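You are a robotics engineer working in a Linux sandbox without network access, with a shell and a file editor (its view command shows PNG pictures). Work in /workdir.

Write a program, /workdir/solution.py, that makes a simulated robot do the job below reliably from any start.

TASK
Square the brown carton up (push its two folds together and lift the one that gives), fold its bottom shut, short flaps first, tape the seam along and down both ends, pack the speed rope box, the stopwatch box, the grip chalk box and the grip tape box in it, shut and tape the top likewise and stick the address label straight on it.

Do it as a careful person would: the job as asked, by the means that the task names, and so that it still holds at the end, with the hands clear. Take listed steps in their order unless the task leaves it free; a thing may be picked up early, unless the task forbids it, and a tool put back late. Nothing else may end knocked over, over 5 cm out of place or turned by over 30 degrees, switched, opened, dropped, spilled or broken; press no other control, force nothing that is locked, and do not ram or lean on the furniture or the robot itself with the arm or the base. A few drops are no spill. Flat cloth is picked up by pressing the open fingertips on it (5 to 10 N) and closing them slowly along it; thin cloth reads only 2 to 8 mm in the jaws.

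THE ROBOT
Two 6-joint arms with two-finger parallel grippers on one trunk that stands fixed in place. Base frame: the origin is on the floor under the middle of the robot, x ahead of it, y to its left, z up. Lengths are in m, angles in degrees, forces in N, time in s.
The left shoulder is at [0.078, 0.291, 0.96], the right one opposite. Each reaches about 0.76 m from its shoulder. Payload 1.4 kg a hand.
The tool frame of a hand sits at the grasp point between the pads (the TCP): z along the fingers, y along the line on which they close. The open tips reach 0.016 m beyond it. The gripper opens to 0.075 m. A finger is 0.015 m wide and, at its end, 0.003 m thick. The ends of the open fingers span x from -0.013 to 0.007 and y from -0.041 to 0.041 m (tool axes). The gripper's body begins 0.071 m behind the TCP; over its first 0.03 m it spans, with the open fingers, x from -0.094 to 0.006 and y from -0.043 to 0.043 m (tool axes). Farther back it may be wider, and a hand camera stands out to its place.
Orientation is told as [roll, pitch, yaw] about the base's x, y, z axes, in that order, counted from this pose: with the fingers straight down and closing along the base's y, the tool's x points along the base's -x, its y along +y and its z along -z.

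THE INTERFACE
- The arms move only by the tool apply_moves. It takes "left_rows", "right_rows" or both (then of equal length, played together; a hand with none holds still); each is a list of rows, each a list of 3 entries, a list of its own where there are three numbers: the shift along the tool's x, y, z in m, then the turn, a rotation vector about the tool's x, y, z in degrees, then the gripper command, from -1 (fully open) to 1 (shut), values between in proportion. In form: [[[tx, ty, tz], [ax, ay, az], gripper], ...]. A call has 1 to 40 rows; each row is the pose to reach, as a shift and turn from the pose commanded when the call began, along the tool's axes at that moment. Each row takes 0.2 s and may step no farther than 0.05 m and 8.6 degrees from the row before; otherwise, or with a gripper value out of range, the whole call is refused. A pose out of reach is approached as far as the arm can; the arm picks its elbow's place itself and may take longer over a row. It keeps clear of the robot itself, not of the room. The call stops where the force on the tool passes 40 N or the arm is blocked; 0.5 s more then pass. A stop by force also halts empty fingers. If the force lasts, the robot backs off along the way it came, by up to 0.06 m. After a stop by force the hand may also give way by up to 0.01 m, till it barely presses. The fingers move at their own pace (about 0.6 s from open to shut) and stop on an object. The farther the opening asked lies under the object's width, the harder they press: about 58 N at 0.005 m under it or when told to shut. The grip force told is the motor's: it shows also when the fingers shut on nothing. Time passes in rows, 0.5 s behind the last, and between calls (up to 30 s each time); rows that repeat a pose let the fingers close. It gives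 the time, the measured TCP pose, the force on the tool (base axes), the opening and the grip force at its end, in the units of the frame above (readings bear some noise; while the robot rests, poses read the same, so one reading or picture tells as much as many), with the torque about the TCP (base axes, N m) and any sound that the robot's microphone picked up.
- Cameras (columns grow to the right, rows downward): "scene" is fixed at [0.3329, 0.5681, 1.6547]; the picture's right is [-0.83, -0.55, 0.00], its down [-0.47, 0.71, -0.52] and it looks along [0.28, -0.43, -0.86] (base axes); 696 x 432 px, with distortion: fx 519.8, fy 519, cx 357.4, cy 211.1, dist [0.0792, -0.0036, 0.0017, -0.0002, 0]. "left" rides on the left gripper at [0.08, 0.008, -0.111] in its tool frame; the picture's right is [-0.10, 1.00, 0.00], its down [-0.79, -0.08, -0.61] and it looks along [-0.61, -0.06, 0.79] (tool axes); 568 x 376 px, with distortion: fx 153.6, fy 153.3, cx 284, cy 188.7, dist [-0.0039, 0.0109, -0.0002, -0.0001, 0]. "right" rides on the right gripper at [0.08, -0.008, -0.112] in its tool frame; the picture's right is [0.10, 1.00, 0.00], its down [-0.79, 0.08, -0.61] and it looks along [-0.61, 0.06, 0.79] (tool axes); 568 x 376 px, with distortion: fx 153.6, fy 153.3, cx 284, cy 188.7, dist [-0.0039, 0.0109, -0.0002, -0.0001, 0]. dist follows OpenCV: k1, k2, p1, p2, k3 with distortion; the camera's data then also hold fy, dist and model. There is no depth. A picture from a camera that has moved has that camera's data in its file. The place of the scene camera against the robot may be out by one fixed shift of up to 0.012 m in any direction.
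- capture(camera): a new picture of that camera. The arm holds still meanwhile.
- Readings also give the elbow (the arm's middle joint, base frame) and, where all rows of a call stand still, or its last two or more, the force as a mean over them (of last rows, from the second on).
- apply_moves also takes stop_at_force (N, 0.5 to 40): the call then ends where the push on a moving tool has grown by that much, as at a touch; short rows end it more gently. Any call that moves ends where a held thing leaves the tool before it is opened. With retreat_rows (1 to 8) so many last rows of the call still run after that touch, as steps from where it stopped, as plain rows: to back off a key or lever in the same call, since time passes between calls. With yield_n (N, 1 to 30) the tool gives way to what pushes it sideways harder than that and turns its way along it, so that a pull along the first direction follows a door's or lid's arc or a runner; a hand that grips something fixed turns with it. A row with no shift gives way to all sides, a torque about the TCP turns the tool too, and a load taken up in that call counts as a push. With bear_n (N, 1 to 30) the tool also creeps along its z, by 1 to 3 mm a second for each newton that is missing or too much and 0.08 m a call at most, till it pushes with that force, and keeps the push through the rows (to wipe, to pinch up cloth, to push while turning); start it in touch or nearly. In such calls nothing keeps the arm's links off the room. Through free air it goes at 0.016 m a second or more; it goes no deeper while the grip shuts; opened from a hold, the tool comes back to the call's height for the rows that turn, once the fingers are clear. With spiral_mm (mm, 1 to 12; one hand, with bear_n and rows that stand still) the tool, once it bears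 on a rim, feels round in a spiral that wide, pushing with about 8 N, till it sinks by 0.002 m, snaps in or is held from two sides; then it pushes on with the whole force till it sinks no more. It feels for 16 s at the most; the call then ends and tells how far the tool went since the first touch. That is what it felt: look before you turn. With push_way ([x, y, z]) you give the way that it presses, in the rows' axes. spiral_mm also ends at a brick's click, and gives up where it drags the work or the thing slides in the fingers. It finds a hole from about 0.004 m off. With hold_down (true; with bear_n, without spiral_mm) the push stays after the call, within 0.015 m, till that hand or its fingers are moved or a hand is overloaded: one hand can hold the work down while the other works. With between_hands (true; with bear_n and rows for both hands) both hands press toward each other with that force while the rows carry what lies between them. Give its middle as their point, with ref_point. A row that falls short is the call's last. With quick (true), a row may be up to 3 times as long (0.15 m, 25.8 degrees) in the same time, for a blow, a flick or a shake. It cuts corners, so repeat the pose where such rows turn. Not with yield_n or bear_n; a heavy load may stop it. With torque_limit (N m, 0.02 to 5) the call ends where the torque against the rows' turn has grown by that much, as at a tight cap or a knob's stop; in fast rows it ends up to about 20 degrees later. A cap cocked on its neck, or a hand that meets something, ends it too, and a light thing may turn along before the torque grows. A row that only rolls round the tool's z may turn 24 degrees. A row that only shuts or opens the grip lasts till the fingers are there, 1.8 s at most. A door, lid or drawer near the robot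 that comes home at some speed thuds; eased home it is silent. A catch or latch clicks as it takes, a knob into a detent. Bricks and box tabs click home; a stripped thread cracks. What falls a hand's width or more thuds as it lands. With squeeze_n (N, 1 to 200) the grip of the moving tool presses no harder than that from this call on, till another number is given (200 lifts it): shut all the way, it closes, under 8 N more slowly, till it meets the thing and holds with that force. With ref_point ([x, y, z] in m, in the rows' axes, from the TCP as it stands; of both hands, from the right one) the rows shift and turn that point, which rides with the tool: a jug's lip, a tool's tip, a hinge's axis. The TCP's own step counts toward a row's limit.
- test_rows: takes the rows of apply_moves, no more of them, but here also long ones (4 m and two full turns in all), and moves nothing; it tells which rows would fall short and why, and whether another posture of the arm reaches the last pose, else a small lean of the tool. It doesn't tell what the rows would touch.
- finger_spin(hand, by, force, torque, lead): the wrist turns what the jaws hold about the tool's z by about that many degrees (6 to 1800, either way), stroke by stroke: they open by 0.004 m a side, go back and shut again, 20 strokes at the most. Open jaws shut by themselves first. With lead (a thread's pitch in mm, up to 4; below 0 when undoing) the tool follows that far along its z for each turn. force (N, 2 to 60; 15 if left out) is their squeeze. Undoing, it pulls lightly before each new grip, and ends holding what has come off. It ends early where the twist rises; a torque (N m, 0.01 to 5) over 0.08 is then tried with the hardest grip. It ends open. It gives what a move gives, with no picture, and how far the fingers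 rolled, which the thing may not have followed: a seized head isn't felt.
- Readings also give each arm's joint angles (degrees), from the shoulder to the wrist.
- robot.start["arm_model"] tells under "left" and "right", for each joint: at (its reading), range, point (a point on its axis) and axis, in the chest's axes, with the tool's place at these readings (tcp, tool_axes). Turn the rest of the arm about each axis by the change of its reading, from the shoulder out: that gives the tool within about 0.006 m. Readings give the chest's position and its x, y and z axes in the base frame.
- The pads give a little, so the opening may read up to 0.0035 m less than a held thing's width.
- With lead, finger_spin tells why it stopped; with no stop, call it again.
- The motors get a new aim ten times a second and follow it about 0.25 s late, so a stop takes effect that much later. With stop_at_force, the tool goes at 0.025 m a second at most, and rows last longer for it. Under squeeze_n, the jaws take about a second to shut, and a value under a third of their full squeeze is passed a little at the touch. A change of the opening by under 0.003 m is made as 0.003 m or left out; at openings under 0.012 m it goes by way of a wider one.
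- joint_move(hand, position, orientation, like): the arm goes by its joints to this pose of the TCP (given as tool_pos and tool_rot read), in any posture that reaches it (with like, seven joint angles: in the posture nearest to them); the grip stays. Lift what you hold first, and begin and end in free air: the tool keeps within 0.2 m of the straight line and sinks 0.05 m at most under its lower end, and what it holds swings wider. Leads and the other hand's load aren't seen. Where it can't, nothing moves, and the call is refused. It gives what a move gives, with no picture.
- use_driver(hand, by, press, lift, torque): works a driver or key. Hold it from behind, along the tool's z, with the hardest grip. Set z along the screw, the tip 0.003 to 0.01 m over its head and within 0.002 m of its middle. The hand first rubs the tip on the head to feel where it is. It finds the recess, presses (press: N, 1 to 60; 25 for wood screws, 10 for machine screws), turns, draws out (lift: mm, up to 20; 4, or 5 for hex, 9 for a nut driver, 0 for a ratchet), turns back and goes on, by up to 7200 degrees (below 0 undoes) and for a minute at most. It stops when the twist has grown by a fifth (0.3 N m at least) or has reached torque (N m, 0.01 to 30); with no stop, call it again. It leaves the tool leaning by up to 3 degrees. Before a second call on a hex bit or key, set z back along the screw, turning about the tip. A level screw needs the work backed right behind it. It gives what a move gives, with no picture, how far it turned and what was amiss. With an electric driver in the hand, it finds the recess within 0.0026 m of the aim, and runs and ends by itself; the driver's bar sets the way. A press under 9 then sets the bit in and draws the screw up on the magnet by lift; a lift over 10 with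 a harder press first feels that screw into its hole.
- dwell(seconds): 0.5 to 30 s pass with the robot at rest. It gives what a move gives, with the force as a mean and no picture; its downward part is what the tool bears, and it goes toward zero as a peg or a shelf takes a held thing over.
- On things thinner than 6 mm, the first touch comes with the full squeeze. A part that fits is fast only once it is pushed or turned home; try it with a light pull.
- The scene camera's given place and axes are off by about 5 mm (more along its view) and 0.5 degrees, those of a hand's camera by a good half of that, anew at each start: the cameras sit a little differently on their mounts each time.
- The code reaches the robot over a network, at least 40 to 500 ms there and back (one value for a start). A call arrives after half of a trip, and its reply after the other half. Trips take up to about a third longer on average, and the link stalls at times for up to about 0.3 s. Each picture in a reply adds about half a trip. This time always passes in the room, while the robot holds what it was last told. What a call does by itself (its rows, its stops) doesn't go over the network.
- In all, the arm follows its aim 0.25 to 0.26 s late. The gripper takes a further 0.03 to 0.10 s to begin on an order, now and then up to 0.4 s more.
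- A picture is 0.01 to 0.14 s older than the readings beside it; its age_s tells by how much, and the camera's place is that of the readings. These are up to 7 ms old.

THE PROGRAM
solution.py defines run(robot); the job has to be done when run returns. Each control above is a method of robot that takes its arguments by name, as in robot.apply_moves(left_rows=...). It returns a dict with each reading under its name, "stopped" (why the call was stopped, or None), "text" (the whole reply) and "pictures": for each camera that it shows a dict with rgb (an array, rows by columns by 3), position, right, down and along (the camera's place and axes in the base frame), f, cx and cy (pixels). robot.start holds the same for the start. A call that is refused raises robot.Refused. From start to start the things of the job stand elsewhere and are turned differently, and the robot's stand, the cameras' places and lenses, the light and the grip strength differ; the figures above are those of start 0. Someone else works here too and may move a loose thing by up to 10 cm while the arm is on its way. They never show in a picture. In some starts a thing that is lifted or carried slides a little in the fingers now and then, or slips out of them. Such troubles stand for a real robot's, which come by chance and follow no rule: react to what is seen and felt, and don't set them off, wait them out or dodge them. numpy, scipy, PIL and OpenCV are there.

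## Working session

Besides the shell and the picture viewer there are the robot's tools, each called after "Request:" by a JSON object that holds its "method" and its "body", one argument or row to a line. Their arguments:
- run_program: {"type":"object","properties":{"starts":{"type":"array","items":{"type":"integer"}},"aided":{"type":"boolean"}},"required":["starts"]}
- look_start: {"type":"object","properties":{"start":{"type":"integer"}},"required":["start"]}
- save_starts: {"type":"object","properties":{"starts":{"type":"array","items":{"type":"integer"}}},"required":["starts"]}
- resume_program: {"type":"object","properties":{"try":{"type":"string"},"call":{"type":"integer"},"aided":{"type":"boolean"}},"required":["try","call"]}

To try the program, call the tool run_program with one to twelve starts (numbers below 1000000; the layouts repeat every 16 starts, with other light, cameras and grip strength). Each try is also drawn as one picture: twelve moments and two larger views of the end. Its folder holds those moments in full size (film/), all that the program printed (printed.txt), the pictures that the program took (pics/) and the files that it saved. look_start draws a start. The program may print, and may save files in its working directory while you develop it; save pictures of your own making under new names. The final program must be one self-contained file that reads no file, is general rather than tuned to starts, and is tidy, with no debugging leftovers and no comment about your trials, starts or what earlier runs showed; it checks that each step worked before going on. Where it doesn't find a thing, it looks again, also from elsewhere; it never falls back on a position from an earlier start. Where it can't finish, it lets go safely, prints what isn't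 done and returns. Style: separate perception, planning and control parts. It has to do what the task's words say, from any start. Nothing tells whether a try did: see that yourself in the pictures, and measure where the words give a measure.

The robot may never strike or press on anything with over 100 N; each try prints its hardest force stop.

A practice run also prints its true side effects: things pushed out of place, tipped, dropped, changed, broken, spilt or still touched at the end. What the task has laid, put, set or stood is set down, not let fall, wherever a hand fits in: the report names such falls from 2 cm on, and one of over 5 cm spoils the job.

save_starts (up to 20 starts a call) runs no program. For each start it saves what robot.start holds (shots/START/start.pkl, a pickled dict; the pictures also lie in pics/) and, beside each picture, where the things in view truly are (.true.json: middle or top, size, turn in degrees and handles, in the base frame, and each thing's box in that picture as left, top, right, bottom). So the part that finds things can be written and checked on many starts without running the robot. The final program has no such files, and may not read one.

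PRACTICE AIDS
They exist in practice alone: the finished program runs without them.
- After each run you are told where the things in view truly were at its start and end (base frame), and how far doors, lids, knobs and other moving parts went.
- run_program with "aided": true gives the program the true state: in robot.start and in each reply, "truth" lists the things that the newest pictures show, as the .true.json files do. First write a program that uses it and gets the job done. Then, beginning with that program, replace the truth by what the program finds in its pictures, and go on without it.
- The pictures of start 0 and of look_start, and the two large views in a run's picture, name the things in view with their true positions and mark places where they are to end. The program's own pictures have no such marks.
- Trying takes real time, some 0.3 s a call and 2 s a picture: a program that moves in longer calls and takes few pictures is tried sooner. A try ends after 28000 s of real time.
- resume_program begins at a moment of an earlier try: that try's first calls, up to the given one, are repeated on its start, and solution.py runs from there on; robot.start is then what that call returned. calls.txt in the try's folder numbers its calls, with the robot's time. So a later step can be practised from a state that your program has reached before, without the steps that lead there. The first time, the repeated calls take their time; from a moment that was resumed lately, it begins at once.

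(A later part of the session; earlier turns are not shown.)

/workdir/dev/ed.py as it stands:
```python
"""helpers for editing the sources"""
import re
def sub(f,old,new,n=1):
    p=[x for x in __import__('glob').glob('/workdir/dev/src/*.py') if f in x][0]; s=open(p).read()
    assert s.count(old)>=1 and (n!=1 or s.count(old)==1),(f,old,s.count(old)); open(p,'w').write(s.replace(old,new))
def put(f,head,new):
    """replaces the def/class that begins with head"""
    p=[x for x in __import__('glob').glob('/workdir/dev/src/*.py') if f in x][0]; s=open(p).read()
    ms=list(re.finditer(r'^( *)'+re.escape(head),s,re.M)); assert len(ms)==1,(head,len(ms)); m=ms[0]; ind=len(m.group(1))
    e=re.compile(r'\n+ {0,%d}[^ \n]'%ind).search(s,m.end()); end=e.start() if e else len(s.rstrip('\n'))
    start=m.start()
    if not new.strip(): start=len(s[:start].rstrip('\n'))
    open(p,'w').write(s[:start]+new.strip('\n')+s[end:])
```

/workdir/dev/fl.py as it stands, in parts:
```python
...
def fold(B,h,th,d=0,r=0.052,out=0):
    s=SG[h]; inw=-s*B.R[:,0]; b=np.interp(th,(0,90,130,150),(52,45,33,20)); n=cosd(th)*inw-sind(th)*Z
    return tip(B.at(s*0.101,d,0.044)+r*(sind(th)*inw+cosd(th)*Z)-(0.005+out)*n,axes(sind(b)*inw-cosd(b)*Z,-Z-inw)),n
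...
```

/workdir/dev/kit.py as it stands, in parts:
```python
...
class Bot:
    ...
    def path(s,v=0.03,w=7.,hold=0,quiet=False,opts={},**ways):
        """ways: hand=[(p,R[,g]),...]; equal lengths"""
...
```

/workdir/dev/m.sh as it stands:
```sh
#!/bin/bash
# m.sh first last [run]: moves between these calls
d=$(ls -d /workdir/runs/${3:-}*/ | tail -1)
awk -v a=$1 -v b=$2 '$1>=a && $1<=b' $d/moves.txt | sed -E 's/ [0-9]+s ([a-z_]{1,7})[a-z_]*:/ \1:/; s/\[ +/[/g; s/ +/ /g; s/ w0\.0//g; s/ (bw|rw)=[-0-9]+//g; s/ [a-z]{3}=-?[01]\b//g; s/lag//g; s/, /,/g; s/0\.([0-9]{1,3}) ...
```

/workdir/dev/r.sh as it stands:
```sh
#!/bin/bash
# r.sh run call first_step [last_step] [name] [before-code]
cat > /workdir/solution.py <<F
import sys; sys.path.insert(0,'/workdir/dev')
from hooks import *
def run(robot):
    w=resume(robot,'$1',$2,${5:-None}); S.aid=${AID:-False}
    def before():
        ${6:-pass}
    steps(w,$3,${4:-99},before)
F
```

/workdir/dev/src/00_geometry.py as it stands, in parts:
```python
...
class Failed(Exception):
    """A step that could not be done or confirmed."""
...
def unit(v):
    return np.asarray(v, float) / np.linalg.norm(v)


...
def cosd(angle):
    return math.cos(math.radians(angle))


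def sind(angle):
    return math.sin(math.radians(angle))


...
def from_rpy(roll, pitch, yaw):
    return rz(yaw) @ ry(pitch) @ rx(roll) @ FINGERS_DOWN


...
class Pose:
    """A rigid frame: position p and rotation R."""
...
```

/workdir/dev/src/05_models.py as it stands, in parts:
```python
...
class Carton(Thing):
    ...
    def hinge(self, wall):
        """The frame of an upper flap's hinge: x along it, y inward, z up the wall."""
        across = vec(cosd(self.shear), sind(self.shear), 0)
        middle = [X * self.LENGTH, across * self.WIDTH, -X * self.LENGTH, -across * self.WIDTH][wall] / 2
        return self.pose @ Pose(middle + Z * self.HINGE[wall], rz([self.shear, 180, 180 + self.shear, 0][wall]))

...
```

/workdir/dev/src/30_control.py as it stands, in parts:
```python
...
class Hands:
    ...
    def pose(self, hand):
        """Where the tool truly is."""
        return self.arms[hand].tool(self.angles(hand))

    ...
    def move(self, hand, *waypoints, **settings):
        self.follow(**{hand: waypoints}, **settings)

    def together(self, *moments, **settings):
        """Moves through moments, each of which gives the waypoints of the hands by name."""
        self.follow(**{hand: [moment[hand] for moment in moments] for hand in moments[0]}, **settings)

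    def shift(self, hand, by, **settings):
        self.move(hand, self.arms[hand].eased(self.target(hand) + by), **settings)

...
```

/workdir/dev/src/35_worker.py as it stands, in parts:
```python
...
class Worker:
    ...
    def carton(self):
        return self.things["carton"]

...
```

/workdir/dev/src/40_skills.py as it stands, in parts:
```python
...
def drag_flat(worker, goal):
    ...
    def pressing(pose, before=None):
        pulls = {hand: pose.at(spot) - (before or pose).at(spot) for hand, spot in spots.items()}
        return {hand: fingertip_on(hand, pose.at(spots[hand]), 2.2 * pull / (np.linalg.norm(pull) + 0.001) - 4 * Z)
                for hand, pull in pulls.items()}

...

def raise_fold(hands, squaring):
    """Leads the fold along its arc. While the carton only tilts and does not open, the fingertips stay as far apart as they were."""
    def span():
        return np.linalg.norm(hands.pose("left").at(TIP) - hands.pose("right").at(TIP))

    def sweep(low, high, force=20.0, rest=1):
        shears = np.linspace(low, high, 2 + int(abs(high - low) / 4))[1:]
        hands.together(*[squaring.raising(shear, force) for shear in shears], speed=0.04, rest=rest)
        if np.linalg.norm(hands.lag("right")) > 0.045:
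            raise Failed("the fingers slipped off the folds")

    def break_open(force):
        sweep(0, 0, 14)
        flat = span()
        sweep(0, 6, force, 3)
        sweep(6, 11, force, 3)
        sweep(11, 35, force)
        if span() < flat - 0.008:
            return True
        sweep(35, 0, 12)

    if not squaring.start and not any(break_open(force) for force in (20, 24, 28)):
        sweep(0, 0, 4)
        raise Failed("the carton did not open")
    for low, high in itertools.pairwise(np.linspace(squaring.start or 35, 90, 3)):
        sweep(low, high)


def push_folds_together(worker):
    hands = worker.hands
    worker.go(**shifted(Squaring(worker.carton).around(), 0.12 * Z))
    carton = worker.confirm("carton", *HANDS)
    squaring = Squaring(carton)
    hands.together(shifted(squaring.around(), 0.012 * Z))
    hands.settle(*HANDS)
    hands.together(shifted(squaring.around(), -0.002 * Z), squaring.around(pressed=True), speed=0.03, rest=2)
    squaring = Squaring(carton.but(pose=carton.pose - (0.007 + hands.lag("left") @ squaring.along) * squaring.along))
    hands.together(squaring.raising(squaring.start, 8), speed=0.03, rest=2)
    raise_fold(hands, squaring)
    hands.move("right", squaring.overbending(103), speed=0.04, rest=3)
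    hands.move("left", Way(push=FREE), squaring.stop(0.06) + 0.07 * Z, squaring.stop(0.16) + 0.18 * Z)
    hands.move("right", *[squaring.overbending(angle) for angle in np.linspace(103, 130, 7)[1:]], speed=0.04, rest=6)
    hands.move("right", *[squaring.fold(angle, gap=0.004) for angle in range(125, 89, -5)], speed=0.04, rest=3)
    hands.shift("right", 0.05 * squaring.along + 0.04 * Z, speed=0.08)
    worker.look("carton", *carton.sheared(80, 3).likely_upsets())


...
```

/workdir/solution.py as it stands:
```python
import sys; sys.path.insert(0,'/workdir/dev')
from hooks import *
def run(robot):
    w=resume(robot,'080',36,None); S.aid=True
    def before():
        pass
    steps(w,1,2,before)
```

```bash
cd /workdir/dev; export OMP_NUM_THREADS=1 OPENBLAS_NUM_THREADS=1; cat > /tmp/e.py <<'E'
import sys; sys.path.insert(0,'/workdir/dev')
from ed import *
sub('20_','''    def stop(self, gap=0.0, push=FREE):
        return Way(at_tip(self.floor.at(-0.104 - gap, 0, 0), self.facing @ from_rpy(-48, 0, 0)), SHUT, push, loose=True)
''','''    def stop(self, gap=0.0, push=FREE, lean=48.0):
        return Way(at_tip(self.floor.at(-0.104 - gap, 0, 0), self.facing @ from_rpy(-lean, 0, 0)), SHUT, push, loose=True)
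''')
sub('20_','(36, 0, -18)','(36, 0, -22)')
put('20_','def raising(','''
    def raising(self, shear, force=20.0, lean=48.0):
        """This force breaks the flat carton open. One that has been raised before gives way at first with none."""
        force = np.interp(shear, (12, 35, 60, 90), (force, 12, 6, 3.5)) * (min(1, 0.25 + (shear - self.start) / 40) if self.start else 1)
        return {"left": self.stop(0, 0.85 * force * (self.diagonal(shear) @ self.along) * self.along - 8 * Z, lean),
                "right": self.fold(shear, -force * self.diagonal(shear) - np.interp(shear, (0, 8), (4, 0)) * Z)}
''')
put('40_','def raise_fold(','''
def raise_fold(hands, squaring):
    """Leads the fold along its arc. While the carton only tilts and does not open, the fingertips stay as far apart as they were."""
    def span():
        return np.linalg.norm(hands.pose("left").at(TIP) - hands.pose("right").at(TIP))

    def sweep(low, high, *effort, rest=1):
        shears = np.linspace(low, high, 2 + int(abs(high - low) / 4))[1:]
        hands.together(*[squaring.raising(shear, *effort) for shear in shears], speed=0.04, rest=rest)
        if np.linalg.norm(hands.lag("right")) > 0.045:
            raise Failed("the fingers slipped off the folds")

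    def break_open(force, lean):
        sweep(0, 0, 14, lean)
        flat = span()
        sweep(0, 6, force, lean, rest=3)
        sweep(6, 11, force, lean, rest=3)
        sweep(11, 35, force, lean)
        if span() < flat - 0.008:
            return True
        sweep(35, 0, 12, lean)

    if not squaring.start and not any(break_open(*effort) for effort in ((23, 48), (25, 40), (27, 53), (28, 44))):
        sweep(0, 0, 4)
        raise Failed("the carton did not open")
    for low, high in itertools.pairwise(np.linspace(squaring.start or 35, 90, 3)):
        sweep(low, high)
''')
sub('40_','''    hands.together(squaring.raising(squaring.start, 8), speed=0.03, rest=2)
''','''    hands.move("right", Way(push=FREE), squaring.fold(squaring.start, -squaring.along) + 0.001 * Z, speed=0.03, rest=2)
    hands.together(squaring.raising(squaring.start, 2), rest=2)
''')
sub('40_','squaring.fold(squaring.start, -squaring.along) + 0.001 * Z','squaring.fold(squaring.start) + 0.001 * Z')
sub('40_','np.linspace(103, 130, 7)','np.linspace(106, 136, 7)')
sub('40_','squaring.overbending(103)','squaring.overbending(106)')
sub('40_','range(125, 89, -5)','range(130, 89, -5)')
sub('20_','- 4.5 * Z)','- 4 * Z)')
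E
python /tmp/e.py; AID=True ./r.sh 080 36 1 3
```

```text
(no output)
```

Request:
{"method": "resume_program", "body": {
  "try": "080_start3",
  "call": 36,
  "aided": true
}}

```text
start 3: the program ran to its end; ended at 453 s after 144 calls; force stops 0; side effects: none; picture: runs/089_start3/film.png
truly, at the start (base frame, m): brown carton middle [0.482, -0.024, 0.724], turned -102.0 degrees; speed rope box middle [0.516, 0.324, 0.738], turned 65.0 degrees; brown carton inside top [0.441, -0.016, 0.8], turned -102.0 degrees; stopwatch box middle [0.387, 0.178, 0.735], turned 100.0 degrees; grip chalk box middle [0.701, -0.032, 0.738], turned -16.0 degrees; grip tape box middle [0.638, 0.22, 0.737], turned 117.0 degrees; address label middle [0.746, -0.263, 0.795], turned -77.0 degrees; brown carton back bottom flap middle [0.367, -0.153, 0.733], turned to 0.0 degrees (shut 90.0, open 0.0); brown carton left bottom flap middle [0.406, 0.017, 0.73], turned to 0.0 degrees (shut 90.0, open 0.0); brown carton back wall middle [0.451, -0.171, 0.733], turned to 178.0 degrees (shut 90.0, open 0.0); brown carton front bottom flap middle [0.397, -0.007, 0.724], turned to 0.0 degrees (shut 90.0, open 0.0); brown carton left wall middle [0.487, 0.0, 0.73], turned to 2.0 degrees (shut 90.0, open 0.0); brown carton back top flap middle [0.536, -0.189, 0.733], turned to 0.0 degrees (shut 90.0, open 0.0); brown carton left top flap middle [0.568, -0.016, 0.73], turned to 0.0 degrees (shut 90.0, open 0.0); brown carton front top flap middle [0.567, -0.042, 0.724], turned to 0.0 degrees (shut 90.0, open 0.0); red tape gun middle [0.51, -0.42, 0.749], turned 1.0 degrees
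truly, at the end (base frame, m): brown carton middle [0.438, -0.141, 0.846], turned -30.0 degrees; speed rope box middle [0.516, 0.324, 0.738], turned 65.0 degrees; stopwatch box middle [0.385, 0.184, 0.735], turned 98.0 degrees; grip chalk box middle [0.701, -0.032, 0.738], turned -16.0 degrees; grip tape box middle [0.638, 0.22, 0.737], turned 117.0 degrees; address label middle [0.746, -0.263, 0.795], turned -77.0 degrees; brown carton front bottom flap middle [0.452, -0.117, 0.92], turned to 47.4 degrees (shut 90.0, open 0.0); brown carton right bottom flap middle [0.532, -0.106, 0.892], turned to 87.0 degrees (shut 90.0, open 0.0); brown carton back bottom flap middle [0.501, -0.033, 0.92], turned to 47.9 degrees (shut 90.0, open 0.0); brown carton left bottom flap middle [0.422, -0.043, 0.892], turned to 87.0 degrees (shut 90.0, open 0.0); brown carton back wall middle [0.515, -0.008, 0.846], turned to 90.4 degrees (shut 90.0, open 0.0); brown carton right wall middle [0.565, -0.125, 0.846], turned to 89.6 degrees (shut 90.0, open 0.0); brown carton left wall middle [0.389, -0.024, 0.846], turned to 89.6 degrees (shut 90.0, open 0.0); brown carton front top flap middle [0.438, -0.141, 0.76], turned to -0.2 degrees (shut 90.0, open 0.0); brown carton back top flap middle [0.515, -0.009, 0.76], turned to 1.4 degrees (shut 90.0, open 0.0); brown carton left top flap middle [0.388, -0.024, 0.764], turned to -0.4 degrees (shut 90.0, open 0.0)
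truly, parts that move: brown carton back bottom flap turns from 90 (shut) to 0 (open) degrees: 0 at the start, -10.1 to 90.3 on the way, 47.9 at the end; brown carton left bottom flap turns from 90 (shut) to 0 (open) degrees: 0 at the start, 0 to 130.2 on the way, 87 at the end; brown carton back wall turns from 90 (shut) to 0 (open) degrees: 178 at the start, 49.1 to 178 on the way, 90.4 at the end; brown carton front bottom flap turns from 90 (shut) to 0 (open) degrees: 0 at the start, -2.4 to 90.3 on the way, 47.4 at the end; brown carton left wall turns from 90 (shut) to 0 (open) degrees: 2 at the start, 2 to 130.9 on the way, 89.6 at the end; brown carton back top flap turns from 90 (shut) to 0 (open) degrees: 0 at the start, -1.1 to 2.5 on the way, 1.4 at the end; brown carton left top flap turns from 90 (shut) to 0 (open) degrees: 0 at the start, -0.4 to 3.9 on the way, -0.4 at the end; brown carton front top flap turns from 90 (shut) to 0 (open) degrees: 0 at the start, -3.9 to 5.8 on the way, -0.2 at the end
While trying to square the carton up: the fingers did not get hold of the flap
DONE
```

```bash
cd /workdir/dev; cat ../runs/089*/trace.txt | cut -c1-170; ./m.sh 45 185 089 | cut -c1-150
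```

```text
36 52s square_up
 36 52s push_folds_together
    ~40 carton 2v (0.471,-0.096,0.728) y-101 zz0.0 sh3 up[0 0 0 0] sup0.47 ERR -2,1,-0 y0.1 t1 sh-0 up[0 0 0 0] 0.5s 
    ~67 carton 2v NOT FOUND 1.0s true (0.459,0.008,0.808) y-96 zz0.1 sh77 up[-0 0 1 1]
 67 143s stand_on_its_head
  71 FAILED in stand_on_its_head: the fingers did not get hold of the flap
   PRINT While trying to square the carton up: the fingers did not get hold of the flap
 71 163s recover
    ~77 carton 2v (0.501,0.007,0.798) y-88 zz0.0 sh75 up[-0 0 1 1] sup0.46 ERR -4,-1,-1 y-0.1 t0 sh-1 up[0 -0 0 0] 0.7s 
 77 172s stand_on_its_head
    ~88 carton 2v (0.448,-0.059,0.846) y-90 zz1.0 sh72 up[0 0 0 0] sup0.34 ERR 3,-2,-2 y-0.4 t1 sh2 up[0 -1 -1 -1] 1.0s 
88 207s fold_bottom
 88 207s crease_short_flap left
    ~106 carton 2v (0.445,-0.086,0.846) y-90 zz1.0 sh91 up[-0 1 90 1] sup0.40 ERR 2,-7,-0 y-0.6 t0 sh3 up[0 1 4 0] 1.1s 
 106 245s crease_short_flap right
    ~114 carton 2v (0.445,-0.082,0.846) y-89 zz1.0 sh86 up[-0 0 86 1] sup0.34 ERR -0,-3,0 y0.4 t0 sh-1 up[0 -0 12 1] 0.8s 
    ~130 carton 2v NOT FOUND 0.8s true (0.452,-0.076,0.846) y-88 zz1.0 sh87 up[76 -2 74 -2]
 130 304s tow (0.487,-0.065,0.846) y-33 zz1.0 sh87 up[76 -2 74 -2]
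    ~139 carton 2v (0.485,-0.076,0.846) y-34 zz1.0 sh86 up[76 -2 74 -2] sup0.40 ERR 1,-1,0 y0.4 t0 sh-1 up[2 -0 0 -1] 0.6s 
 139 330s fold_long_flaps
  139 330s turn_long_flap 1
     ~155 carton 2v (0.486,-0.072,0.846) y-32 zz1.0 sh90 up[74 39 74 -1] sup0.38 ERR -1,0,0 y0.8 t0 sh1 up[-14 1 -10 1] 0.6s 
  155 382s turn_long_flap 3
     ~167 carton 2v NOT FOUND 0.8s true (0.482,-0.074,0.846) y-34 zz1.0 sh89 up[86 33 86 34]
  167 417s press_long_flaps
     ~180 carton 2v (0.482,-0.075,0.846) y-30 zz1.0 sh90 up[86 48 86 48] sup0.39 ERR -1,-2,0 y-0.1 t0 sh1 up[-1 -0 -1 1] 0.6s 
180 end
45 push_fo:156 l [1 0 1] F[0 0 -8] r [4 -1 -1] F[1 0 -3] | [.482,-.024,.724] y-102 t0 lw=2
46 push_fo:158 r [1 3 0] F[1 1 -1] | [.483,-.02,.724] y-101 t0 lw=2
47 push_fo:159 l [2 3 0] F[0 -1 -7] r [0 3 -1] F[1 3 -5] | [.483,-.02,.724] y-101 t0 lw=2
48 sweep:128 l [4 3 0] F[-2 -11 -8] r [0 -3 0] F[2 12 -3] | [.483,-.014,.724] y-102 t0 lw=2
49 sweep:128 l [8 3 1] F[-3 -19 -8] r [3 -3 4] F[4 21 -1] | [.48,-.013,.728] y-101 t2 lw=2
50 sweep:128 l [8 3 1] F[-3 -19 -8] r [-2 -2 0] F[4 22 -2] | [.481,-.013,.733] y-100 t5 lw=2
51 sweep:128 l [4 -4 0] F[-1 -12 -11] r [1 9 6] F[2 12 0] | [.484,-.005,.746] y-100 t12 lw=2
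52 sweep:128 l [2 2 0] F[-2 -10 -9] r [6 -4 0] F[2 11 -3] | [.478,-.012,.724] y-102 t0 lw=2
53 sweep:128 l [2 2 1] F[-2 -11 -8] r [6 -6 1] F[3 12 -3] | [.478,-.012,.724] y-102 t0 lw=2
54 sweep:128 l [2 2 0] F[-4 -20 -7] r [6 -6 2] F[4 22 -1] | [.478,-.011,.724] y-102 t0 lw=8
55 sweep:128 l [2 2 1] F[-4 -20 -7] r [5 -8 -7] F[5 23 -3] | [.478,-.011,.724] y-101 t0 lw=17
56 sweep:128 l [-1 9 0] F[-2 -7 -6] r [5 -44 -3] F[1 0 4] | [.451,-.019,.73] y-96 t4 lw=56
57 sweep:128 l [-1 8 1] F[-2 -3 -9] r [1 -19 4] F[1 2 0] | [.457,-.02,.739] y-94 t8 lw=72
58 sweep:128 l [-2 7 0] F[-1 -2 -10] r [4 -12 8] F[1 1 0] | [.462,-.023,.744] y-92 t11 lw=99
59 push_fo:161 r [8 -1 14] F[1 1 -2] | [.451,-.018,.732] y-97 t4 lw=112
60 push_fo:162 l [0 0 0] F[0 0 0] | [.452,.021,.734] y-99 t6 lw=105
61 push_fo:163 r [2 -8 4] F[1 0 -3] | [.45,.027,.737] y-98 t8 lw=131
62 push_fo:164 r [1 1 3] F[0 0 0] | [.454,.03,.734] y-97 t5 lw=77
63 push_fo:165 r [3 1 2] F[0 0 2] | [.454,.03,.734] y-97 t5 lw=77
64 push_fo:166 l [2 6 -3] F[0 2 2] | [.454,.03,.734] y-97 t5 lw=77
66 push_fo:166 r [0 1 3] F[0 0 1] | [.454,.03,.734] y-97 t5 lw=77
68 stand_o:183 l [3 0 -1] F[0 0 0] | [.454,.03,.734] y-97 t5
69 stand_o:184 r [2 -1 4] F[0 0 0] w6.3 | [.454,.027,.734] y-95 t6 lw=77
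70 stand_o:185 r [-1 -1 -2] F[1 1 -1] w38.4 | [.499,.026,.724] y-88 t0 lw=76
71 stand_o:186 r [-1 -1 -2] F[1 1 -1] | [.499,.026,.724] y-88 t0 lw=75
72 square_:203 l [4 1 0] F[0 0 0] | [.499,.026,.724] y-88 t0 lw=75
73 square_:203 r [0 -1 -2] F[2 1 -2] | [.499,.026,.724] y-88 t0 lw=75
74 square_:203 r [3 4 7] F[1 1 0] | [.499,.026,.724] y-88 t0 lw=75
75 square_:203 l [4 2 8] F[0 2 3] | [.499,.026,.724] y-88 t0 lw=75
78 stand_o:183 l [3 -2 3] F[0 0 1] | [.499,.026,.724] y-88 t0 lw=75
79 stand_o:184 r [1 3 2] F[2 2 -2] w6.3 | [.5,.026,.724] y-88 t0 bbf=2 lw=75
80 stand_o:185 r [0 -1 0] F[-2 -1 2] w36.3 | [.504,.028,.724] y-88 t0 bbf=-2 lw=74
81 stand_o:186 r [-5 -3 -8] F[-2 -1 0] w23.4 | [.511,.039,.726] y-90 t2 bbf=-10 lw=68
82 stand_o:188 r [-4 0 -8] F[-1 0 -1] w3.9 | [.422,.035,.778] y-92 t29 bbf=-10 lw=62
83 stand_o:189 r [-4 0 -10] F[0 1 -2] w3.0 | [.419,.036,.78] y-92 t30 bbf=-10 lw=61
84 stand_o:190 r [3 -1 0] F[1 0 -4] w3.0 | [.368,-.031,.849] y-90 t91 lw=70
85 stand_o:192 r [3 0 0] F[1 1 -4] w3.0 | [.368,-.032,.849] y-90 t91 lw=70
86 stand_o:193 l [4 0 5] F[0 2 2] | [.368,-.032,.849] y-90 t91 lw=70
89 crease_:245 l [0 -2 5] F[0 0 0] | [.368,-.032,.849] y-90 t91 lw=70
90 crease_:246 l [-1 0 2] F[0 0 1] | [.368,-.032,.849] y-90 t91 lw=70
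91 swing:226 l [-3 -5 3] F[-1 -3 0] r [3 -3 1] F[1 2 -3] w3.0 | [.36,-.072,.848] y-89 t90 lbf=13 lw=85
92 swing:226 l [-2 -3 3] F[0 -3 -1] r [3 -3 1] F[1 3 -3] w3.0 | [.36,-.087,.848] y-89 t90 lbf=24 lw=90
93 swing:226 l [-8 -1 3] F[-1 -2 -2] r [3 -2 1] F[1 3 -3] w3.0 | [.36,-.088,.847] y-89 t90 lbf=38 lw=90
94 swing:226 l [-20 -4 -5] F[-2 -3 -3] r [3 -1 1] F[1 2 -4] w3.0 | [.36,-.088,.847] y-89 t90 lbf=45 lw=90
95 swing:226 l [-22 -3 -5] F[-3 -2 -4] r [3 0 1] F[1 2 -4] w3.0 | [.359,-.088,.847] y-88 t90 lbf=53 lw=90
96 swing:226 l [-19 -1 -1] F[-3 -1 -3] r [4 0 2] F[1 2 -4] w3.0 | [.358,-.088,.847] y-89 t90 lbf=66 lw=90
97 swing:226 l [-17 -1 1] F[-2 0 -4] r [5 1 2] F[1 2 -4] w3.0 | [.357,-.086,.846] y-89 t90 lbf=82 lw=89
98 swing:226 l [4 -4 7] F[0 1 -3] r [5 4 3] F[1 1 -4] w3.0 | [.356,-.081,.846] y-89 t90 lbf=105 lw=88
99 swing:226 l [-1 2 -3] F[0 2 -4] r [4 3 3] F[1 -1 -4] w3.0 | [.356,-.079,.846] y-89 t90 lbf=112 lw=87
100 swing:226 l [0 1 -2] F[0 3 -3] r [4 3 3] F[1 -2 -4] w3.0 | [.357,-.078,.846] y-89 t90 lbf=123 lw=87
101 swing:226 l [1 2 -2] F[0 4 -3] r [3 4 3] F[1 -2 -4] w3.0 | [.358,-.077,.846] y-90 t90 lbf=130 lw=87
102 crease_:249 l [2 -2 4] F[0 0 1] r [3 -1 3] F[1 0 -3] w3.0 | [.36,-.078,.846] y-90 t90 lbf=86 lw=87
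103 crease_:250 l [1 -1 3] F[0 0 1] | [.36,-.078,.846] y-90 t90 lbf=86 lw=87
104 look_at:214 l [1 -1 0] F[0 0 0] | [.361,-.078,.846] y-90 t90 lbf=86 lw=87
107 crease_:238 l [0 1 2] F[0 1 1] w75.0 | [.361,-.078,.846] y-90 t90 lbf=85 lw=87
108 crease_:238 l [1 1 2] F[0 1 1] w75.0 | [.361,-.077,.846] y-90 t90 lbf=85 lw=87
109 crease_:238 l [2 2 4] F[0 2 2] w3.0 | [.362,-.078,.846] y-90 t90 lbf=74 lw=88
110 crease_:239 l [1 1 4] F[0 1 0] w3.0 | [.362,-.078,.846] y-90 t90 lbf=74 lw=88
111 crease_:241 r [-2 -4 -5] F[-1 -1 0] w59.7 | [.362,-.078,.846] y-90 t90 lbf=74 lw=87
112 crease_:241 r [0 1 -2] F[0 0 0] w59.7 | [.362,-.078,.846] y-90 t90 lbf=74 lw=87
115 crease_:245 r [2 2 1] F[0 1 -1] | [.362,-.078,.846] y-90 t90 lbf=74 lw=87
116 crease_:246 r [0 0 2] F[0 0 1] | [.362,-.078,.846] y-90 t90 lbf=74 lw=87
117 swing:226 l [2 2 4] F[0 -1 0] w3.0 r [0 -1 -2] F[0 3 -2] | [.362,-.078,.846] y-90 t90 lbf=74 lw=87 rbf=15
118 swing:226 l [2 2 4] F[0 -1 0] w3.0 r [3 3 2] F[0 3 -2] | [.363,-.078,.846] y-90 t90 lbf=74 lw=87 rbf=27
119 swing:226 l [1 1 3] F[0 -1 -1] w3.0 r [10 1 2] F[1 3 -3] | [.363,-.078,.846] y-90 t90 lbf=74 lw=87 rbf=41
120 swing:226 l [-1 0 4] F[-1 -1 -1] w3.0 r [18 -2 2] F[2 1 -3] | [.364,-.077,.846] y-89 t90 lbf=74 lw=87 rbf=58
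121 swing:226 l [-4 -1 4] F[-1 0 -1] w3.0 r [23 -2 -1] F[3 1 -4] | [.368,-.076,.846] y-89 t90 fbf=-2 lbf=74 lw=87 rbf=70
122 swing:226 l [-9 -3 4] F[-1 0 -1] w3.0 r [26 -5 -7] F[4 1 -6] | [.375,-.073,.846] y-87 t90 bbf=-2 fbf=-2 lbf=74 lw=87 rbf=76
123 swing:226 l [-9 -4 4] F[-1 0 -2] w3.0 r [4 -3 2] F[0 -1 -2] | [.375,-.073,.846] y-87 t90 bbf=-2 fbf=-2 lbf=74 lw=87 rbf=95
124 swing:226 l [-10 -5 4] F[-1 0 -2] w3.0 r [0 -2 -1] F[0 -1 -3] | [.374,-.073,.846] y-87 t90 bbf=-2 fbf=-2 lbf=74 lw=87 rbf=108
125 swing:226 l [-10 -5 4] F[-1 1 -2] w3.0 r [1 -3 -1] F[0 -2 -3] | [.374,-.073,.846] y-87 t90 bbf=-2 fbf=-2 lbf=74 lw=87 rbf=119
126 swing:226 l [-10 -5 4] F[-1 2 -2] w3.0 r [3 1 5] F[0 -3 0] | [.373,-.073,.846] y-88 t90 bbf=-2 fbf=-2 lbf=74 lw=87 rbf=139
127 crease_:249 l [-4 0 4] F[-1 1 0] w3.0 r [1 2 2] F[0 0 1] | [.37,-.076,.846] y-89 t90 bbf=-2 fbf=-2 lbf=74 lw=87 rbf=76
128 crease_:250 r [2 2 4] F[0 0 1] | [.37,-.076,.846] y-89 t90 bbf=-2 fbf=-2 lbf=74 lw=87 rbf=76
131 tow:70 r [0 3 3] F[-1 0 2] | [.37,-.076,.846] y-89 t90 bbf=-2 fbf=-2 lbf=74 lw=87 rbf=76
132 tow:74 l [3 1 4] F[0 0 0] w3.0 | [.432,-.137,.847] y-35 t90 bbf=-2 lbf=74 lw=87 rbf=74
133 tow:76 l [3 1 4] F[0 0 0] w3.0 | [.432,-.137,.847] y-35 t90 bbf=-2 lbf=74 lw=87 rbf=74
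134 tow:78 l [3 -1 4] F[1 -1 0] w3.0 | [.432,-.137,.846] y-35 t90 lbf=74 lw=87 rbf=74
135 tow:78 l [2 -1 5] F[0 0 0] w3.0 | [.432,-.137,.846] y-35 t90 lbf=74 lw=87 rbf=74
136 tow:79 l [1 -3 1] F[0 -1 -1] w3.0 | [.432,-.137,.846] y-35 t90 lbf=74 lw=87 rbf=74
138 tow:79 r [1 -5 2] F[0 0 1] | [.432,-.137,.846] y-35 t90 lbf=74 lw=87 rbf=74
140 turn_lo:276 l [1 2 3] F[-2 2 1] w5.1 | [.432,-.137,.846] y-35 t90 lbf=74 lw=87 rbf=74
141 turn_lo:276 l [0 1 1] F[-1 1 1] w5.1 | [.432,-.137,.846] y-35 t90 lbf=74 lw=87 rbf=74
142 turn_lo:276 l [-1 2 -2] F[-2 1 1] w3.0 | [.434,-.137,.846] y-34 t90 lbf=74 lw=87 rbf=74
143 turn_lo:281 r [4 0 4] F[0 0 2] w75.0 | [.434,-.137,.846] y-34 t90 lbf=74 lw=87 rbf=74
144 turn_lo:282 r [5 1 4] F[0 0 -1] w75.0 | [.435,-.138,.846] y-34 t90 lbf=95 lw=87 rbf=94
145 turn_lo:284 l [0 2 -2] F[-1 1 -3] w3.0 | [.435,-.138,.846] y-34 t90 bbf=19 lbf=95 lw=88 rbf=95
146 turn_lo:284 l [0 3 -1] F[0 1 -4] w3.0 | [.434,-.138,.846] y-34 t90 bbf=39 lbf=96 lw=88 rbf=95
147 turn_lo:284 l [1 4 0] F[0 1 -3] w3.0 | [.434,-.139,.846] y-35 t90 bbf=68 fbf=-2 lbf=96 lw=88 rbf=96
148 turn_lo:286 r [1 2 1] F[0 0 0] w75.0 | [.434,-.138,.846] y-34 t90 bbf=68 fbf=-2 lbf=88 lw=88 rbf=89
149 turn_lo:288 l [-1 -1 -1] F[1 -1 -1] w3.0 | [.437,-.136,.846] y-33 t90 bbf=39 fbf=-2 lbf=84 lw=88 rbf=88
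150 turn_lo:289 l [1 0 4] F[0 0 1] w24.9 | [.437,-.136,.846] y-33 t90 bbf=37 fbf=-2 lbf=83 lw=88 rbf=88
151 turn_lo:289 l [1 -1 6] F[0 0 1] w24.9 | [.437,-.136,.846] y-33 t90 bbf=37 fbf=-2 lbf=83 lw=88 rbf=88
152 look_at:214 l [1 -1 5] F[-1 1 1] w24.9 | [.437,-.136,.846] y-33 t90 bbf=37 fbf=-2 lbf=83 lw=88 rbf=88
154 look_at:214 r [1 2 1] F[0 1 -1] w75.0 | [.437,-.136,.846] y-33 t90 bbf=37 fbf=-2 lbf=83 lw=88 rbf=88
156 turn_lo:276 l [3 4 4] F[2 -1 -1] w49.8 | [.437,-.136,.846] y-33 t90 bbf=37 fbf=-2 lbf=83 lw=88 rbf=88
157 turn_lo:276 l [-1 2 -1] F[-1 1 0] w49.8 | [.437,-.136,.846] y-33 t90 bbf=37 fbf=-2 lbf=83 lw=88 rbf=88
158 turn_lo:276 l [-1 4 -4] F[-2 2 0] w2.7 | [.436,-.138,.846] y-33 t90 bbf=37 lbf=83 lw=88 rbf=88
159 turn_lo:284 l [-1 3 -6] F[1 -1 -4] w3.0 | [.433,-.139,.846] y-35 t90 bbf=34 fbf=18 lbf=84 lw=89 rbf=86
160 turn_lo:284 l [-1 2 -4] F[0 0 -4] w2.7 | [.433,-.139,.846] y-35 t90 bbf=33 fbf=39 lbf=86 lw=90 rbf=85
161 turn_lo:284 l [-3 -1 -1] F[-1 1 -3] w2.7 | [.434,-.138,.846] y-34 t90 bbf=33 fbf=67 lbf=89 lw=89 rbf=88
162 turn_lo:288 l [1 2 -2] F[0 0 0] w2.7 | [.432,-.138,.846] y-34 t90 bbf=33 fbf=38 lbf=87 lw=89 rbf=86
163 turn_lo:289 l [2 0 3] F[-1 2 1] w24.9 | [.432,-.138,.846] y-34 t90 bbf=33 fbf=34 lbf=86 lw=89 rbf=86
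164 turn_lo:289 l [1 -1 6] F[-1 2 1] w24.9 | [.432,-.138,.846] y-34 t90 bbf=33 fbf=34 lbf=86 lw=89 rbf=86
166 look_at:214 r [-2 -1 3] F[-1 0 1] w75.0 | [.432,-.138,.846] y-34 t90 bbf=33 fbf=34 lbf=86 lw=89 rbf=86
168 press_l:297 l [2 -5 5] F[1 -1 0] | [.432,-.138,.846] y-34 t90 bbf=33 fbf=34 lbf=86 lw=89 rbf=86
169 press_l:297 r [2 2 4] F[0 0 0] | [.432,-.138,.846] y-34 t90 bbf=33 fbf=34 lbf=86 lw=89 rbf=86
170 press_l:298 l [1 1 2] F[0 1 1] r [1 0 2] F[0 0 1] | [.432,-.138,.846] y-34 t90 bbf=33 fbf=34 lbf=86 lw=89 rbf=86
171 press_l:300 l [6 3 5] F[-1 0 0] r [3 -1 5] F[1 1 0] | [.433,-.139,.846] y-34 t90 bbf=42 fbf=38 lbf=86 lw=89 rbf=87
172 press_l:300 l [11 5 9] F[-2 -1 -1] r [2 -1 6] F[1 1 -1] | [.434,-.142,.846] y-32 t90 bbf=54 fbf=49 lbf=87 lw=90 rbf=88
173 press_l:300 l [8 3 7] F[-2 -1 -3] r [3 -1 5] F[1 1 -3] | [.434,-.142,.846] y-32 t90 bbf=66 fbf=63 lbf=88 lw=90 rbf=88
174 press_l:300 l [6 0 7] F[-1 -1 -5] r [3 1 5] F[1 1 -5] | [.434,-.142,.846] y-32 t90 bbf=80 fbf=77 lbf=89 lw=90 rbf=89
175 press_l:300 l [-4 -2 0] F[0 0 -7] r [3 1 1] F[1 0 -8] | [.435,-.141,.846] y-32 t90 bbf=90 fbf=90 lbf=90 lw=90 rbf=90
176 press_l:301 l [0 0 3] F[0 0 0] r [2 1 3] F[0 0 0] | [.438,-.141,.846] y-30 t90 bbf=51 fbf=49 lbf=87 lw=90 rbf=87
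177 press_l:302 l [2 -2 6] F[0 0 1] r [3 1 5] F[0 0 1] | [.438,-.141,.846] y-30 t90 bbf=48 fbf=47 lbf=87 lw=90 rbf=87
178 look_at:214 l [1 -3 2] F[1 -1 -1] | [.438,-.141,.846] y-30 t90 bbf=48 fbf=47 lbf=87 lw=90 rbf=87
```

```bash
cd /workdir/dev; export OMP_NUM_THREADS=1 OPENBLAS_NUM_THREADS=1; cat > /tmp/e.py <<'E'
import sys; sys.path.insert(0,'/workdir/dev')
from ed import *
put('20_','class Squaring:','''
class Squaring:
    """The left fingertip stops the left fold on the mat. The right hand takes the other fold between its open fingertips and
    pushes it toward the first and up."""

    FLAT, JAWS = 2.0, 0.03

    def __init__(self, carton):
        self.floor = Pose((*carton.hinge(3).at(0, 0, -carton.HINGE[3])[:2], MAT), rz(carton.pose.yaw))
        self.facing, self.along = self.floor.R @ rz(90), self.floor.R[:, 0]
        self.flat = carton.shear < 10
        self.start = self.FLAT if self.flat else carton.shear

    def stop(self, gap=0.0, push=FREE, lean=48.0):
        return Way(at_tip(self.floor.at(-0.104 - gap, 0, 0), self.facing @ from_rpy(-lean, 0, 0)), SHUT, push, loose=True)

    def diagonal(self, shear):
        return self.floor.R @ unit(vec(0.2 + 0.15 * cosd(shear), 0, 0.15 * sind(shear)))

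    def fold(self, shear, push=FREE, gap=0.0):
        on_wall = vec(np.interp(shear, (12, 50), (0.149, 0.137)) + gap, 0, -np.interp(shear, (12, 50), (0.007, 0.004)) - gap * sind(shear))
        R, lower_tip = self.facing @ from_rpy(np.interp(shear, (90, 135), (36, 24)), -10, 0), TIP - self.JAWS / 2 * Y
        return Way(Pose(self.floor.at(vec(0.1, 0, 0.004) + ry(-shear) @ on_wall) - R @ lower_tip, R), self.JAWS, push, lower_tip, loose=True)

    def raising(self, shear, force=6.0, lean=48.0):
        """It takes a great force to break the flat carton open, and little afterward."""
        force = np.interp(shear, (12, 19, 35, 90), (force, min(force, 12), 8, 4)) if self.flat else min(5, 1.5 + (shear - self.start) / 8)
        return {"left": self.stop(0, 0.85 * force * (self.diagonal(shear) @ self.along) * self.along - 8 * Z, lean),
                "right": self.fold(shear, -force * self.diagonal(shear) - np.interp(shear, (self.FLAT, 8), (4, 0)) * Z)}

    def overbending(self, shear):
        """Pressed from above, the tube stays in place by itself."""
        return self.fold(shear, -1.2 * self.along - 5 * Z)

    def around(self, pressed=False):
        """Both hands a little way off the folds."""
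        return {"left": self.stop(0.007, -8 * Z * pressed), "right": self.fold(self.start, -3 * Z * (pressed and self.flat), 0.012)}
''')
put('40_','def raise_fold(','''
def raise_fold(hands, squaring):
    """Leads the fold along its arc. While the carton only tilts and does not open, the fingertips stay as far apart as they were."""
    flat = squaring.FLAT

    def span():
        return np.linalg.norm(hands.pose("left").at(TIP) - hands.pose("right").at(TIP))

    def sweep(low, high, *effort, rest=1):
        shears = np.linspace(low, high, 2 + int(abs(high - low) / 4))[1:]
        hands.together(*[squaring.raising(shear, *effort) for shear in shears], speed=0.04, rest=rest)
        if np.linalg.norm(hands.lag("right")) > 0.045:
            raise Failed("the fingers slipped off the folds")

    def break_open(force, lean):
        sweep(flat, flat, 9, lean)
        wide = span()
        sweep(flat, 11, 6, lean)
        sweep(11, 11, force, lean, rest=3)
        sweep(11, 38, force, lean)
        if span() < wide - 0.01:
            return True
        sweep(38, flat, 8, lean)

    if squaring.flat and not any(break_open(*effort) for effort in ((20, 48), (24, 40), (26, 53), (28, 44))):
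        sweep(flat, flat, 3)
        raise Failed("the carton did not open")
    for low, high in itertools.pairwise(np.linspace(38 if squaring.flat else squaring.start, 95, 3)):
        sweep(low, high)
''')
sub('40_','np.linspace(106, 136, 7)','np.linspace(100, 136, 8)')
sub('40_','squaring.overbending(106)','squaring.overbending(100)')
sub('40_','''    hands.shift("right", 0.05 * squaring.along + 0.04 * Z, speed=0.08)''','''    hands.shift("right", 0.03 * squaring.along + 0.05 * Z, speed=0.08)''')
E
python /tmp/e.py; AID=True ./r.sh 080 36 1 4
```

```text
(no output)
```

Request:
{"method": "resume_program", "body": {
  "try": "080_start3",
  "call": 36,
  "aided": true
}}

```text
start 3: the program ran to its end; ended at 401 s after 159 calls; force stops 0; side effects: none; picture: runs/090_start3/film.png
truly, at the start (base frame, m): brown carton middle [0.482, -0.024, 0.724], turned -102.0 degrees; speed rope box middle [0.516, 0.324, 0.738], turned 65.0 degrees; brown carton inside top [0.441, -0.016, 0.8], turned -102.0 degrees; stopwatch box middle [0.387, 0.178, 0.735], turned 100.0 degrees; grip chalk box middle [0.701, -0.032, 0.738], turned -16.0 degrees; grip tape box middle [0.638, 0.22, 0.737], turned 117.0 degrees; address label middle [0.746, -0.263, 0.795], turned -77.0 degrees; brown carton back bottom flap middle [0.367, -0.153, 0.733], turned to 0.0 degrees (shut 90.0, open 0.0); brown carton left bottom flap middle [0.406, 0.017, 0.73], turned to 0.0 degrees (shut 90.0, open 0.0); brown carton back wall middle [0.451, -0.171, 0.733], turned to 178.0 degrees (shut 90.0, open 0.0); brown carton front bottom flap middle [0.397, -0.007, 0.724], turned to 0.0 degrees (shut 90.0, open 0.0); brown carton left wall middle [0.487, 0.0, 0.73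], turned to 2.0 degrees (shut 90.0, open 0.0); brown carton back top flap middle [0.536, -0.189, 0.733], turned to 0.0 degrees (shut 90.0, open 0.0); brown carton left top flap middle [0.568, -0.016, 0.73], turned to 0.0 degrees (shut 90.0, open 0.0); brown carton front top flap middle [0.567, -0.042, 0.724], turned to 0.0 degrees (shut 90.0, open 0.0); red tape gun middle [0.51, -0.42, 0.749], turned 1.0 degrees
truly, at the end (base frame, m): brown carton middle [0.463, 0.083, 0.724], turned -98.0 degrees; speed rope box middle [0.516, 0.328, 0.738], turned 65.0 degrees; brown carton inside top [0.421, 0.089, 0.8], turned -98.0 degrees; stopwatch box middle [0.391, 0.236, 0.734], turned 81.0 degrees; grip chalk box middle [0.701, -0.032, 0.738], turned -16.0 degrees; grip tape box middle [0.638, 0.22, 0.737], turned 117.0 degrees; address label middle [0.746, -0.263, 0.795], turned -77.0 degrees; brown carton left wall middle [0.466, 0.108, 0.73], turned to 2.0 degrees (shut 90.0, open 0.0); brown carton right wall middle [0.438, -0.09, 0.726], turned to 2.0 degrees (shut 90.0, open 0.0); brown carton left top flap middle [0.548, 0.096, 0.73], turned to -0.1 degrees (shut 90.0, open 0.0); brown carton left bottom flap middle [0.385, 0.12, 0.73], turned to -0.2 degrees (shut 90.0, open 0.0); brown carton back wall middle [0.441, -0.065, 0.733], turned to 178.0 degrees (shut 90.0, open 0.0); brown carton right bottom flap middle [0.356, -0.078, 0.726], turned to -0.0 degrees (shut 90.0, open 0.0); brown carton back bottom flap middle [0.356, -0.053, 0.733], turned to 0.2 degrees (shut 90.0, open 0.0); brown carton front top flap middle [0.548, 0.071, 0.724], turned to 0.4 degrees (shut 90.0, open 0.0); brown carton front bottom flap middle [0.377, 0.096, 0.724], turned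 to 0.6 degrees (shut 90.0, open 0.0)
truly, parts that move: brown carton back bottom flap turns from 90 (shut) to 0 (open) degrees: 0 at the start, -0.1 to 0.4 on the way, 0.2 at the end; brown carton left bottom flap turns from 90 (shut) to 0 (open) degrees: 0 at the start, -1.4 to 0 on the way, -0.2 at the end; brown carton back wall turns from 90 (shut) to 0 (open) degrees: 178 at the start, 177.9 to 178 on the way, 178 at the end; brown carton front bottom flap turns from 90 (shut) to 0 (open) degrees: 0 at the start, 0 to 1.1 on the way, 0.6 at the end; brown carton left wall turns from 90 (shut) to 0 (open) degrees: 2 at the start, 2 to 2.1 on the way, 2 at the end; brown carton back top flap turns from 90 (shut) to 0 (open) degrees: 0 at the start, 0 to 0.5 on the way, 0.5 at the end; brown carton left top flap turns from 90 (shut) to 0 (open) degrees: 0 at the start, -0.5 to 0.2 on the way, -0.1 at the end; brown carton front top flap turns from 90 (shut) to 0 (open) degrees: 0 at the start, 0 to 0.6 on the way, 0.4 at the end
While trying to square the carton up: stopped in row 5 (right hand): the held thing left the tool; the commanded pose is now the measured one
While trying to square the carton up: stopped in row 5 (right hand): the held thing left the tool; the commanded pose is now the measured one
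While trying to square the carton up: stopped in row 5 (right hand): the held thing left the tool; the commanded pose is now the measured one
While trying to square the carton up: stopped in row 5 (right hand): the held thing left the tool; the commanded pose is now the measured one
While trying to square the carton up: stopped in row 5 (right hand): the held thing left the tool; the commanded pose is now the measured one
While trying to square the carton up: stopped in row 5 (right hand): the held thing left the tool; the commanded pose is now the measured one
STOPPED could not square the carton up
```

```bash
cd /workdir/dev; head -12 ../runs/090*/trace.txt | cut -c1-170; ./m.sh 44 82 090 | cut -c1-150
```

```text
36 52s square_up
 36 52s push_folds_together
    ~40 carton 2v (0.471,-0.096,0.728) y-102 zz0.0 sh3 up[0 0 0 0] sup0.49 ERR -2,1,-0 y-0.0 t1 sh-0 up[0 0 0 0] 0.5s 
   !! 54 apply_moves stopped in row 5 (right hand): the held thing left the tool; the commanded pose is now the measured one ['stopped in row 5 (right hand): the held thi
  56 FAILED in push_folds_together: stopped in row 5 (right hand): the held thing left the tool; the commanded pose is now the measured one
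   PRINT While trying to square the carton up: stopped in row 5 (right hand): the held thing left the tool; the commanded pose is now the measured one
 56 102s recover
    ~63 carton 2v (0.472,-0.075,0.728) y-100 zz0.0 sh3 up[-0 0 0 0] sup0.51 ERR -0,-0,-0 y0.2 t1 sh-0 up[-0 -0 1 -1] 0.7s 
 63 113s push_folds_together
    ~67 carton 2v (0.471,-0.073,0.728) y-100 zz0.0 sh3 up[0 0 -1 1] sup0.52 ERR -1,1,-1 y-0.0 t1 sh-0 up[0 0 0 0] 0.4s 
   !! 80 apply_moves stopped in row 5 (right hand): the held thing left the tool; the commanded pose is now the measured one ['stopped in row 5 (right hand): the held thi
  82 FAILED in push_folds_together: stopped in row 5 (right hand): the held thing left the tool; the commanded pose is now the measured one
44 push_fo:157 l [0 0 -2] F[0 0 0] r [1 -1 -1] F[0 0 1] w3.3 | [.482,-.024,.724] y-102 t0 lw=2
45 push_fo:158 l [2 -1 0] F[0 0 -9] r [2 -1 1] F[0 0 -3] w3.0 | [.482,-.024,.724] y-102 t0 lw=2
46 push_fo:160 r [0 1 0] F[0 1 -1] w3.3 | [.483,-.017,.724] y-101 t0 lw=2
47 push_fo:161 l [4 3 0] F[0 -1 -8] r [2 -2 1] F[0 1 -2] w3.0 | [.484,-.015,.724] y-102 t0 lw=2
48 sweep:130 l [5 3 -1] F[-1 -7 -8] r [2 -5 1] F[1 7 -1] w3.6 | [.484,-.014,.725] y-102 t0 lw=2
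49 sweep:130 l [4 2 1] F[-1 -5 -8] r [2 -12 -3] F[1 3 1] w3.3 | [.483,-.014,.735] y-102 t6 lw=2
50 sweep:130 l [9 3 1] F[-3 -16 -8] r [-4 -12 -4] F[2 16 1] w31.5 | [.481,-.013,.735] y-100 t7 lw=2
51 sweep:130 l [4 -2 0] F[-1 -8 -10] r [0 7 5] F[2 9 -1] w3.6 | [.481,-.007,.751] y-100 t16 lw=2
52 sweep:130 l [5 0 0] F[-2 -7 -9] r [8 -14 1] F[1 5 -3] w3.0 | [.476,-.01,.728] y-101 t2 lw=2
53 sweep:130 l [5 0 0] F[-1 -8 -8] r [8 -16 1] F[1 5 -3] w3.3 | [.476,-.01,.727] y-101 t2 lw=2
54 sweep:130 l [4 -2 -1] F[0 -6 -9] r [1 -13 -3] F[0 3 -2] w29.7 | [.478,-.01,.735] y-100 t6 lw=2
57 square_:205 l [0 0 0] F[0 0 0] | [.478,-.01,.735] y-100 t6 lw=2
58 square_:205 l [1 -1 4] F[0 0 1] | [.478,-.01,.735] y-100 t6 lw=2
59 square_:205 r [0 0 0] F[0 0 0] w29.7 | [.478,-.01,.735] y-100 t6 lw=2
60 square_:205 r [0 0 0] F[0 0 0] w41.7 | [.48,-.002,.724] y-100 t0 lw=2
61 square_:205 r [3 0 3] F[0 0 1] w41.7 | [.48,-.002,.724] y-100 t0 lw=2
64 push_fo:153 l [3 -2 5] F[0 0 1] | [.48,-.002,.724] y-100 t0 lw=2
65 push_fo:153 r [1 -3 -1] F[0 -1 1] w29.7 | [.48,-.002,.724] y-100 t0 lw=2
68 push_fo:156 l [1 -2 2] F[0 0 0] r [1 -1 2] F[0 -1 1] w29.7 | [.48,-.002,.724] y-100 t0 lw=2
69 push_fo:157 l [0 1 2] F[0 0 0] r [1 1 2] F[0 0 1] w29.7 | [.48,-.002,.724] y-100 t0 lw=2
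70 push_fo:157 r [1 0 1] F[0 0 0] w29.7 | [.48,-.002,.724] y-100 t0 lw=2
71 push_fo:158 l [2 1 1] F[0 0 -8] r [3 0 1] F[0 0 -3] w29.4 | [.48,-.002,.724] y-100 t0 lw=2
72 push_fo:160 r [0 1 2] F[0 0 1] w29.7 | [.48,.003,.724] y-100 t0 lw=2
73 push_fo:161 l [2 0 0] F[0 -2 -9] r [1 1 1] F[0 2 -3] w29.7 | [.48,.003,.724] y-100 t0 lw=2
74 sweep:130 l [3 1 0] F[-1 -8 -9] r [2 -7 2] F[1 6 0] w3.0 | [.481,.009,.724] y-100 t0 lw=2
75 sweep:130 l [2 -1 1] F[-1 -6 -9] r [4 -14 -2] F[0 2 2] w29.7 | [.48,.01,.734] y-100 t6 lw=2
76 sweep:130 l [5 1 1] F[-3 -17 -8] r [-2 -14 -4] F[2 15 2] w3.9 | [.48,.01,.735] y-99 t7 lw=2
77 sweep:130 l [2 -1 0] F[-1 -7 -9] r [0 6 5] F[1 8 -1] w3.3 | [.48,.013,.751] y-99 t16 lw=2
78 sweep:130 l [3 0 0] F[-1 -7 -9] r [7 -14 1] F[1 5 -3] w3.3 | [.475,.011,.728] y-100 t2 lw=2
79 sweep:130 l [3 0 0] F[-1 -8 -8] r [8 -15 1] F[1 5 -3] w3.3 | [.475,.011,.727] y-100 t2 lw=2
80 sweep:130 l [2 -1 -1] F[-1 -5 -8] r [5 -14 0] F[0 3 -1] w29.7 | [.476,.01,.734] y-100 t6 lw=2
```

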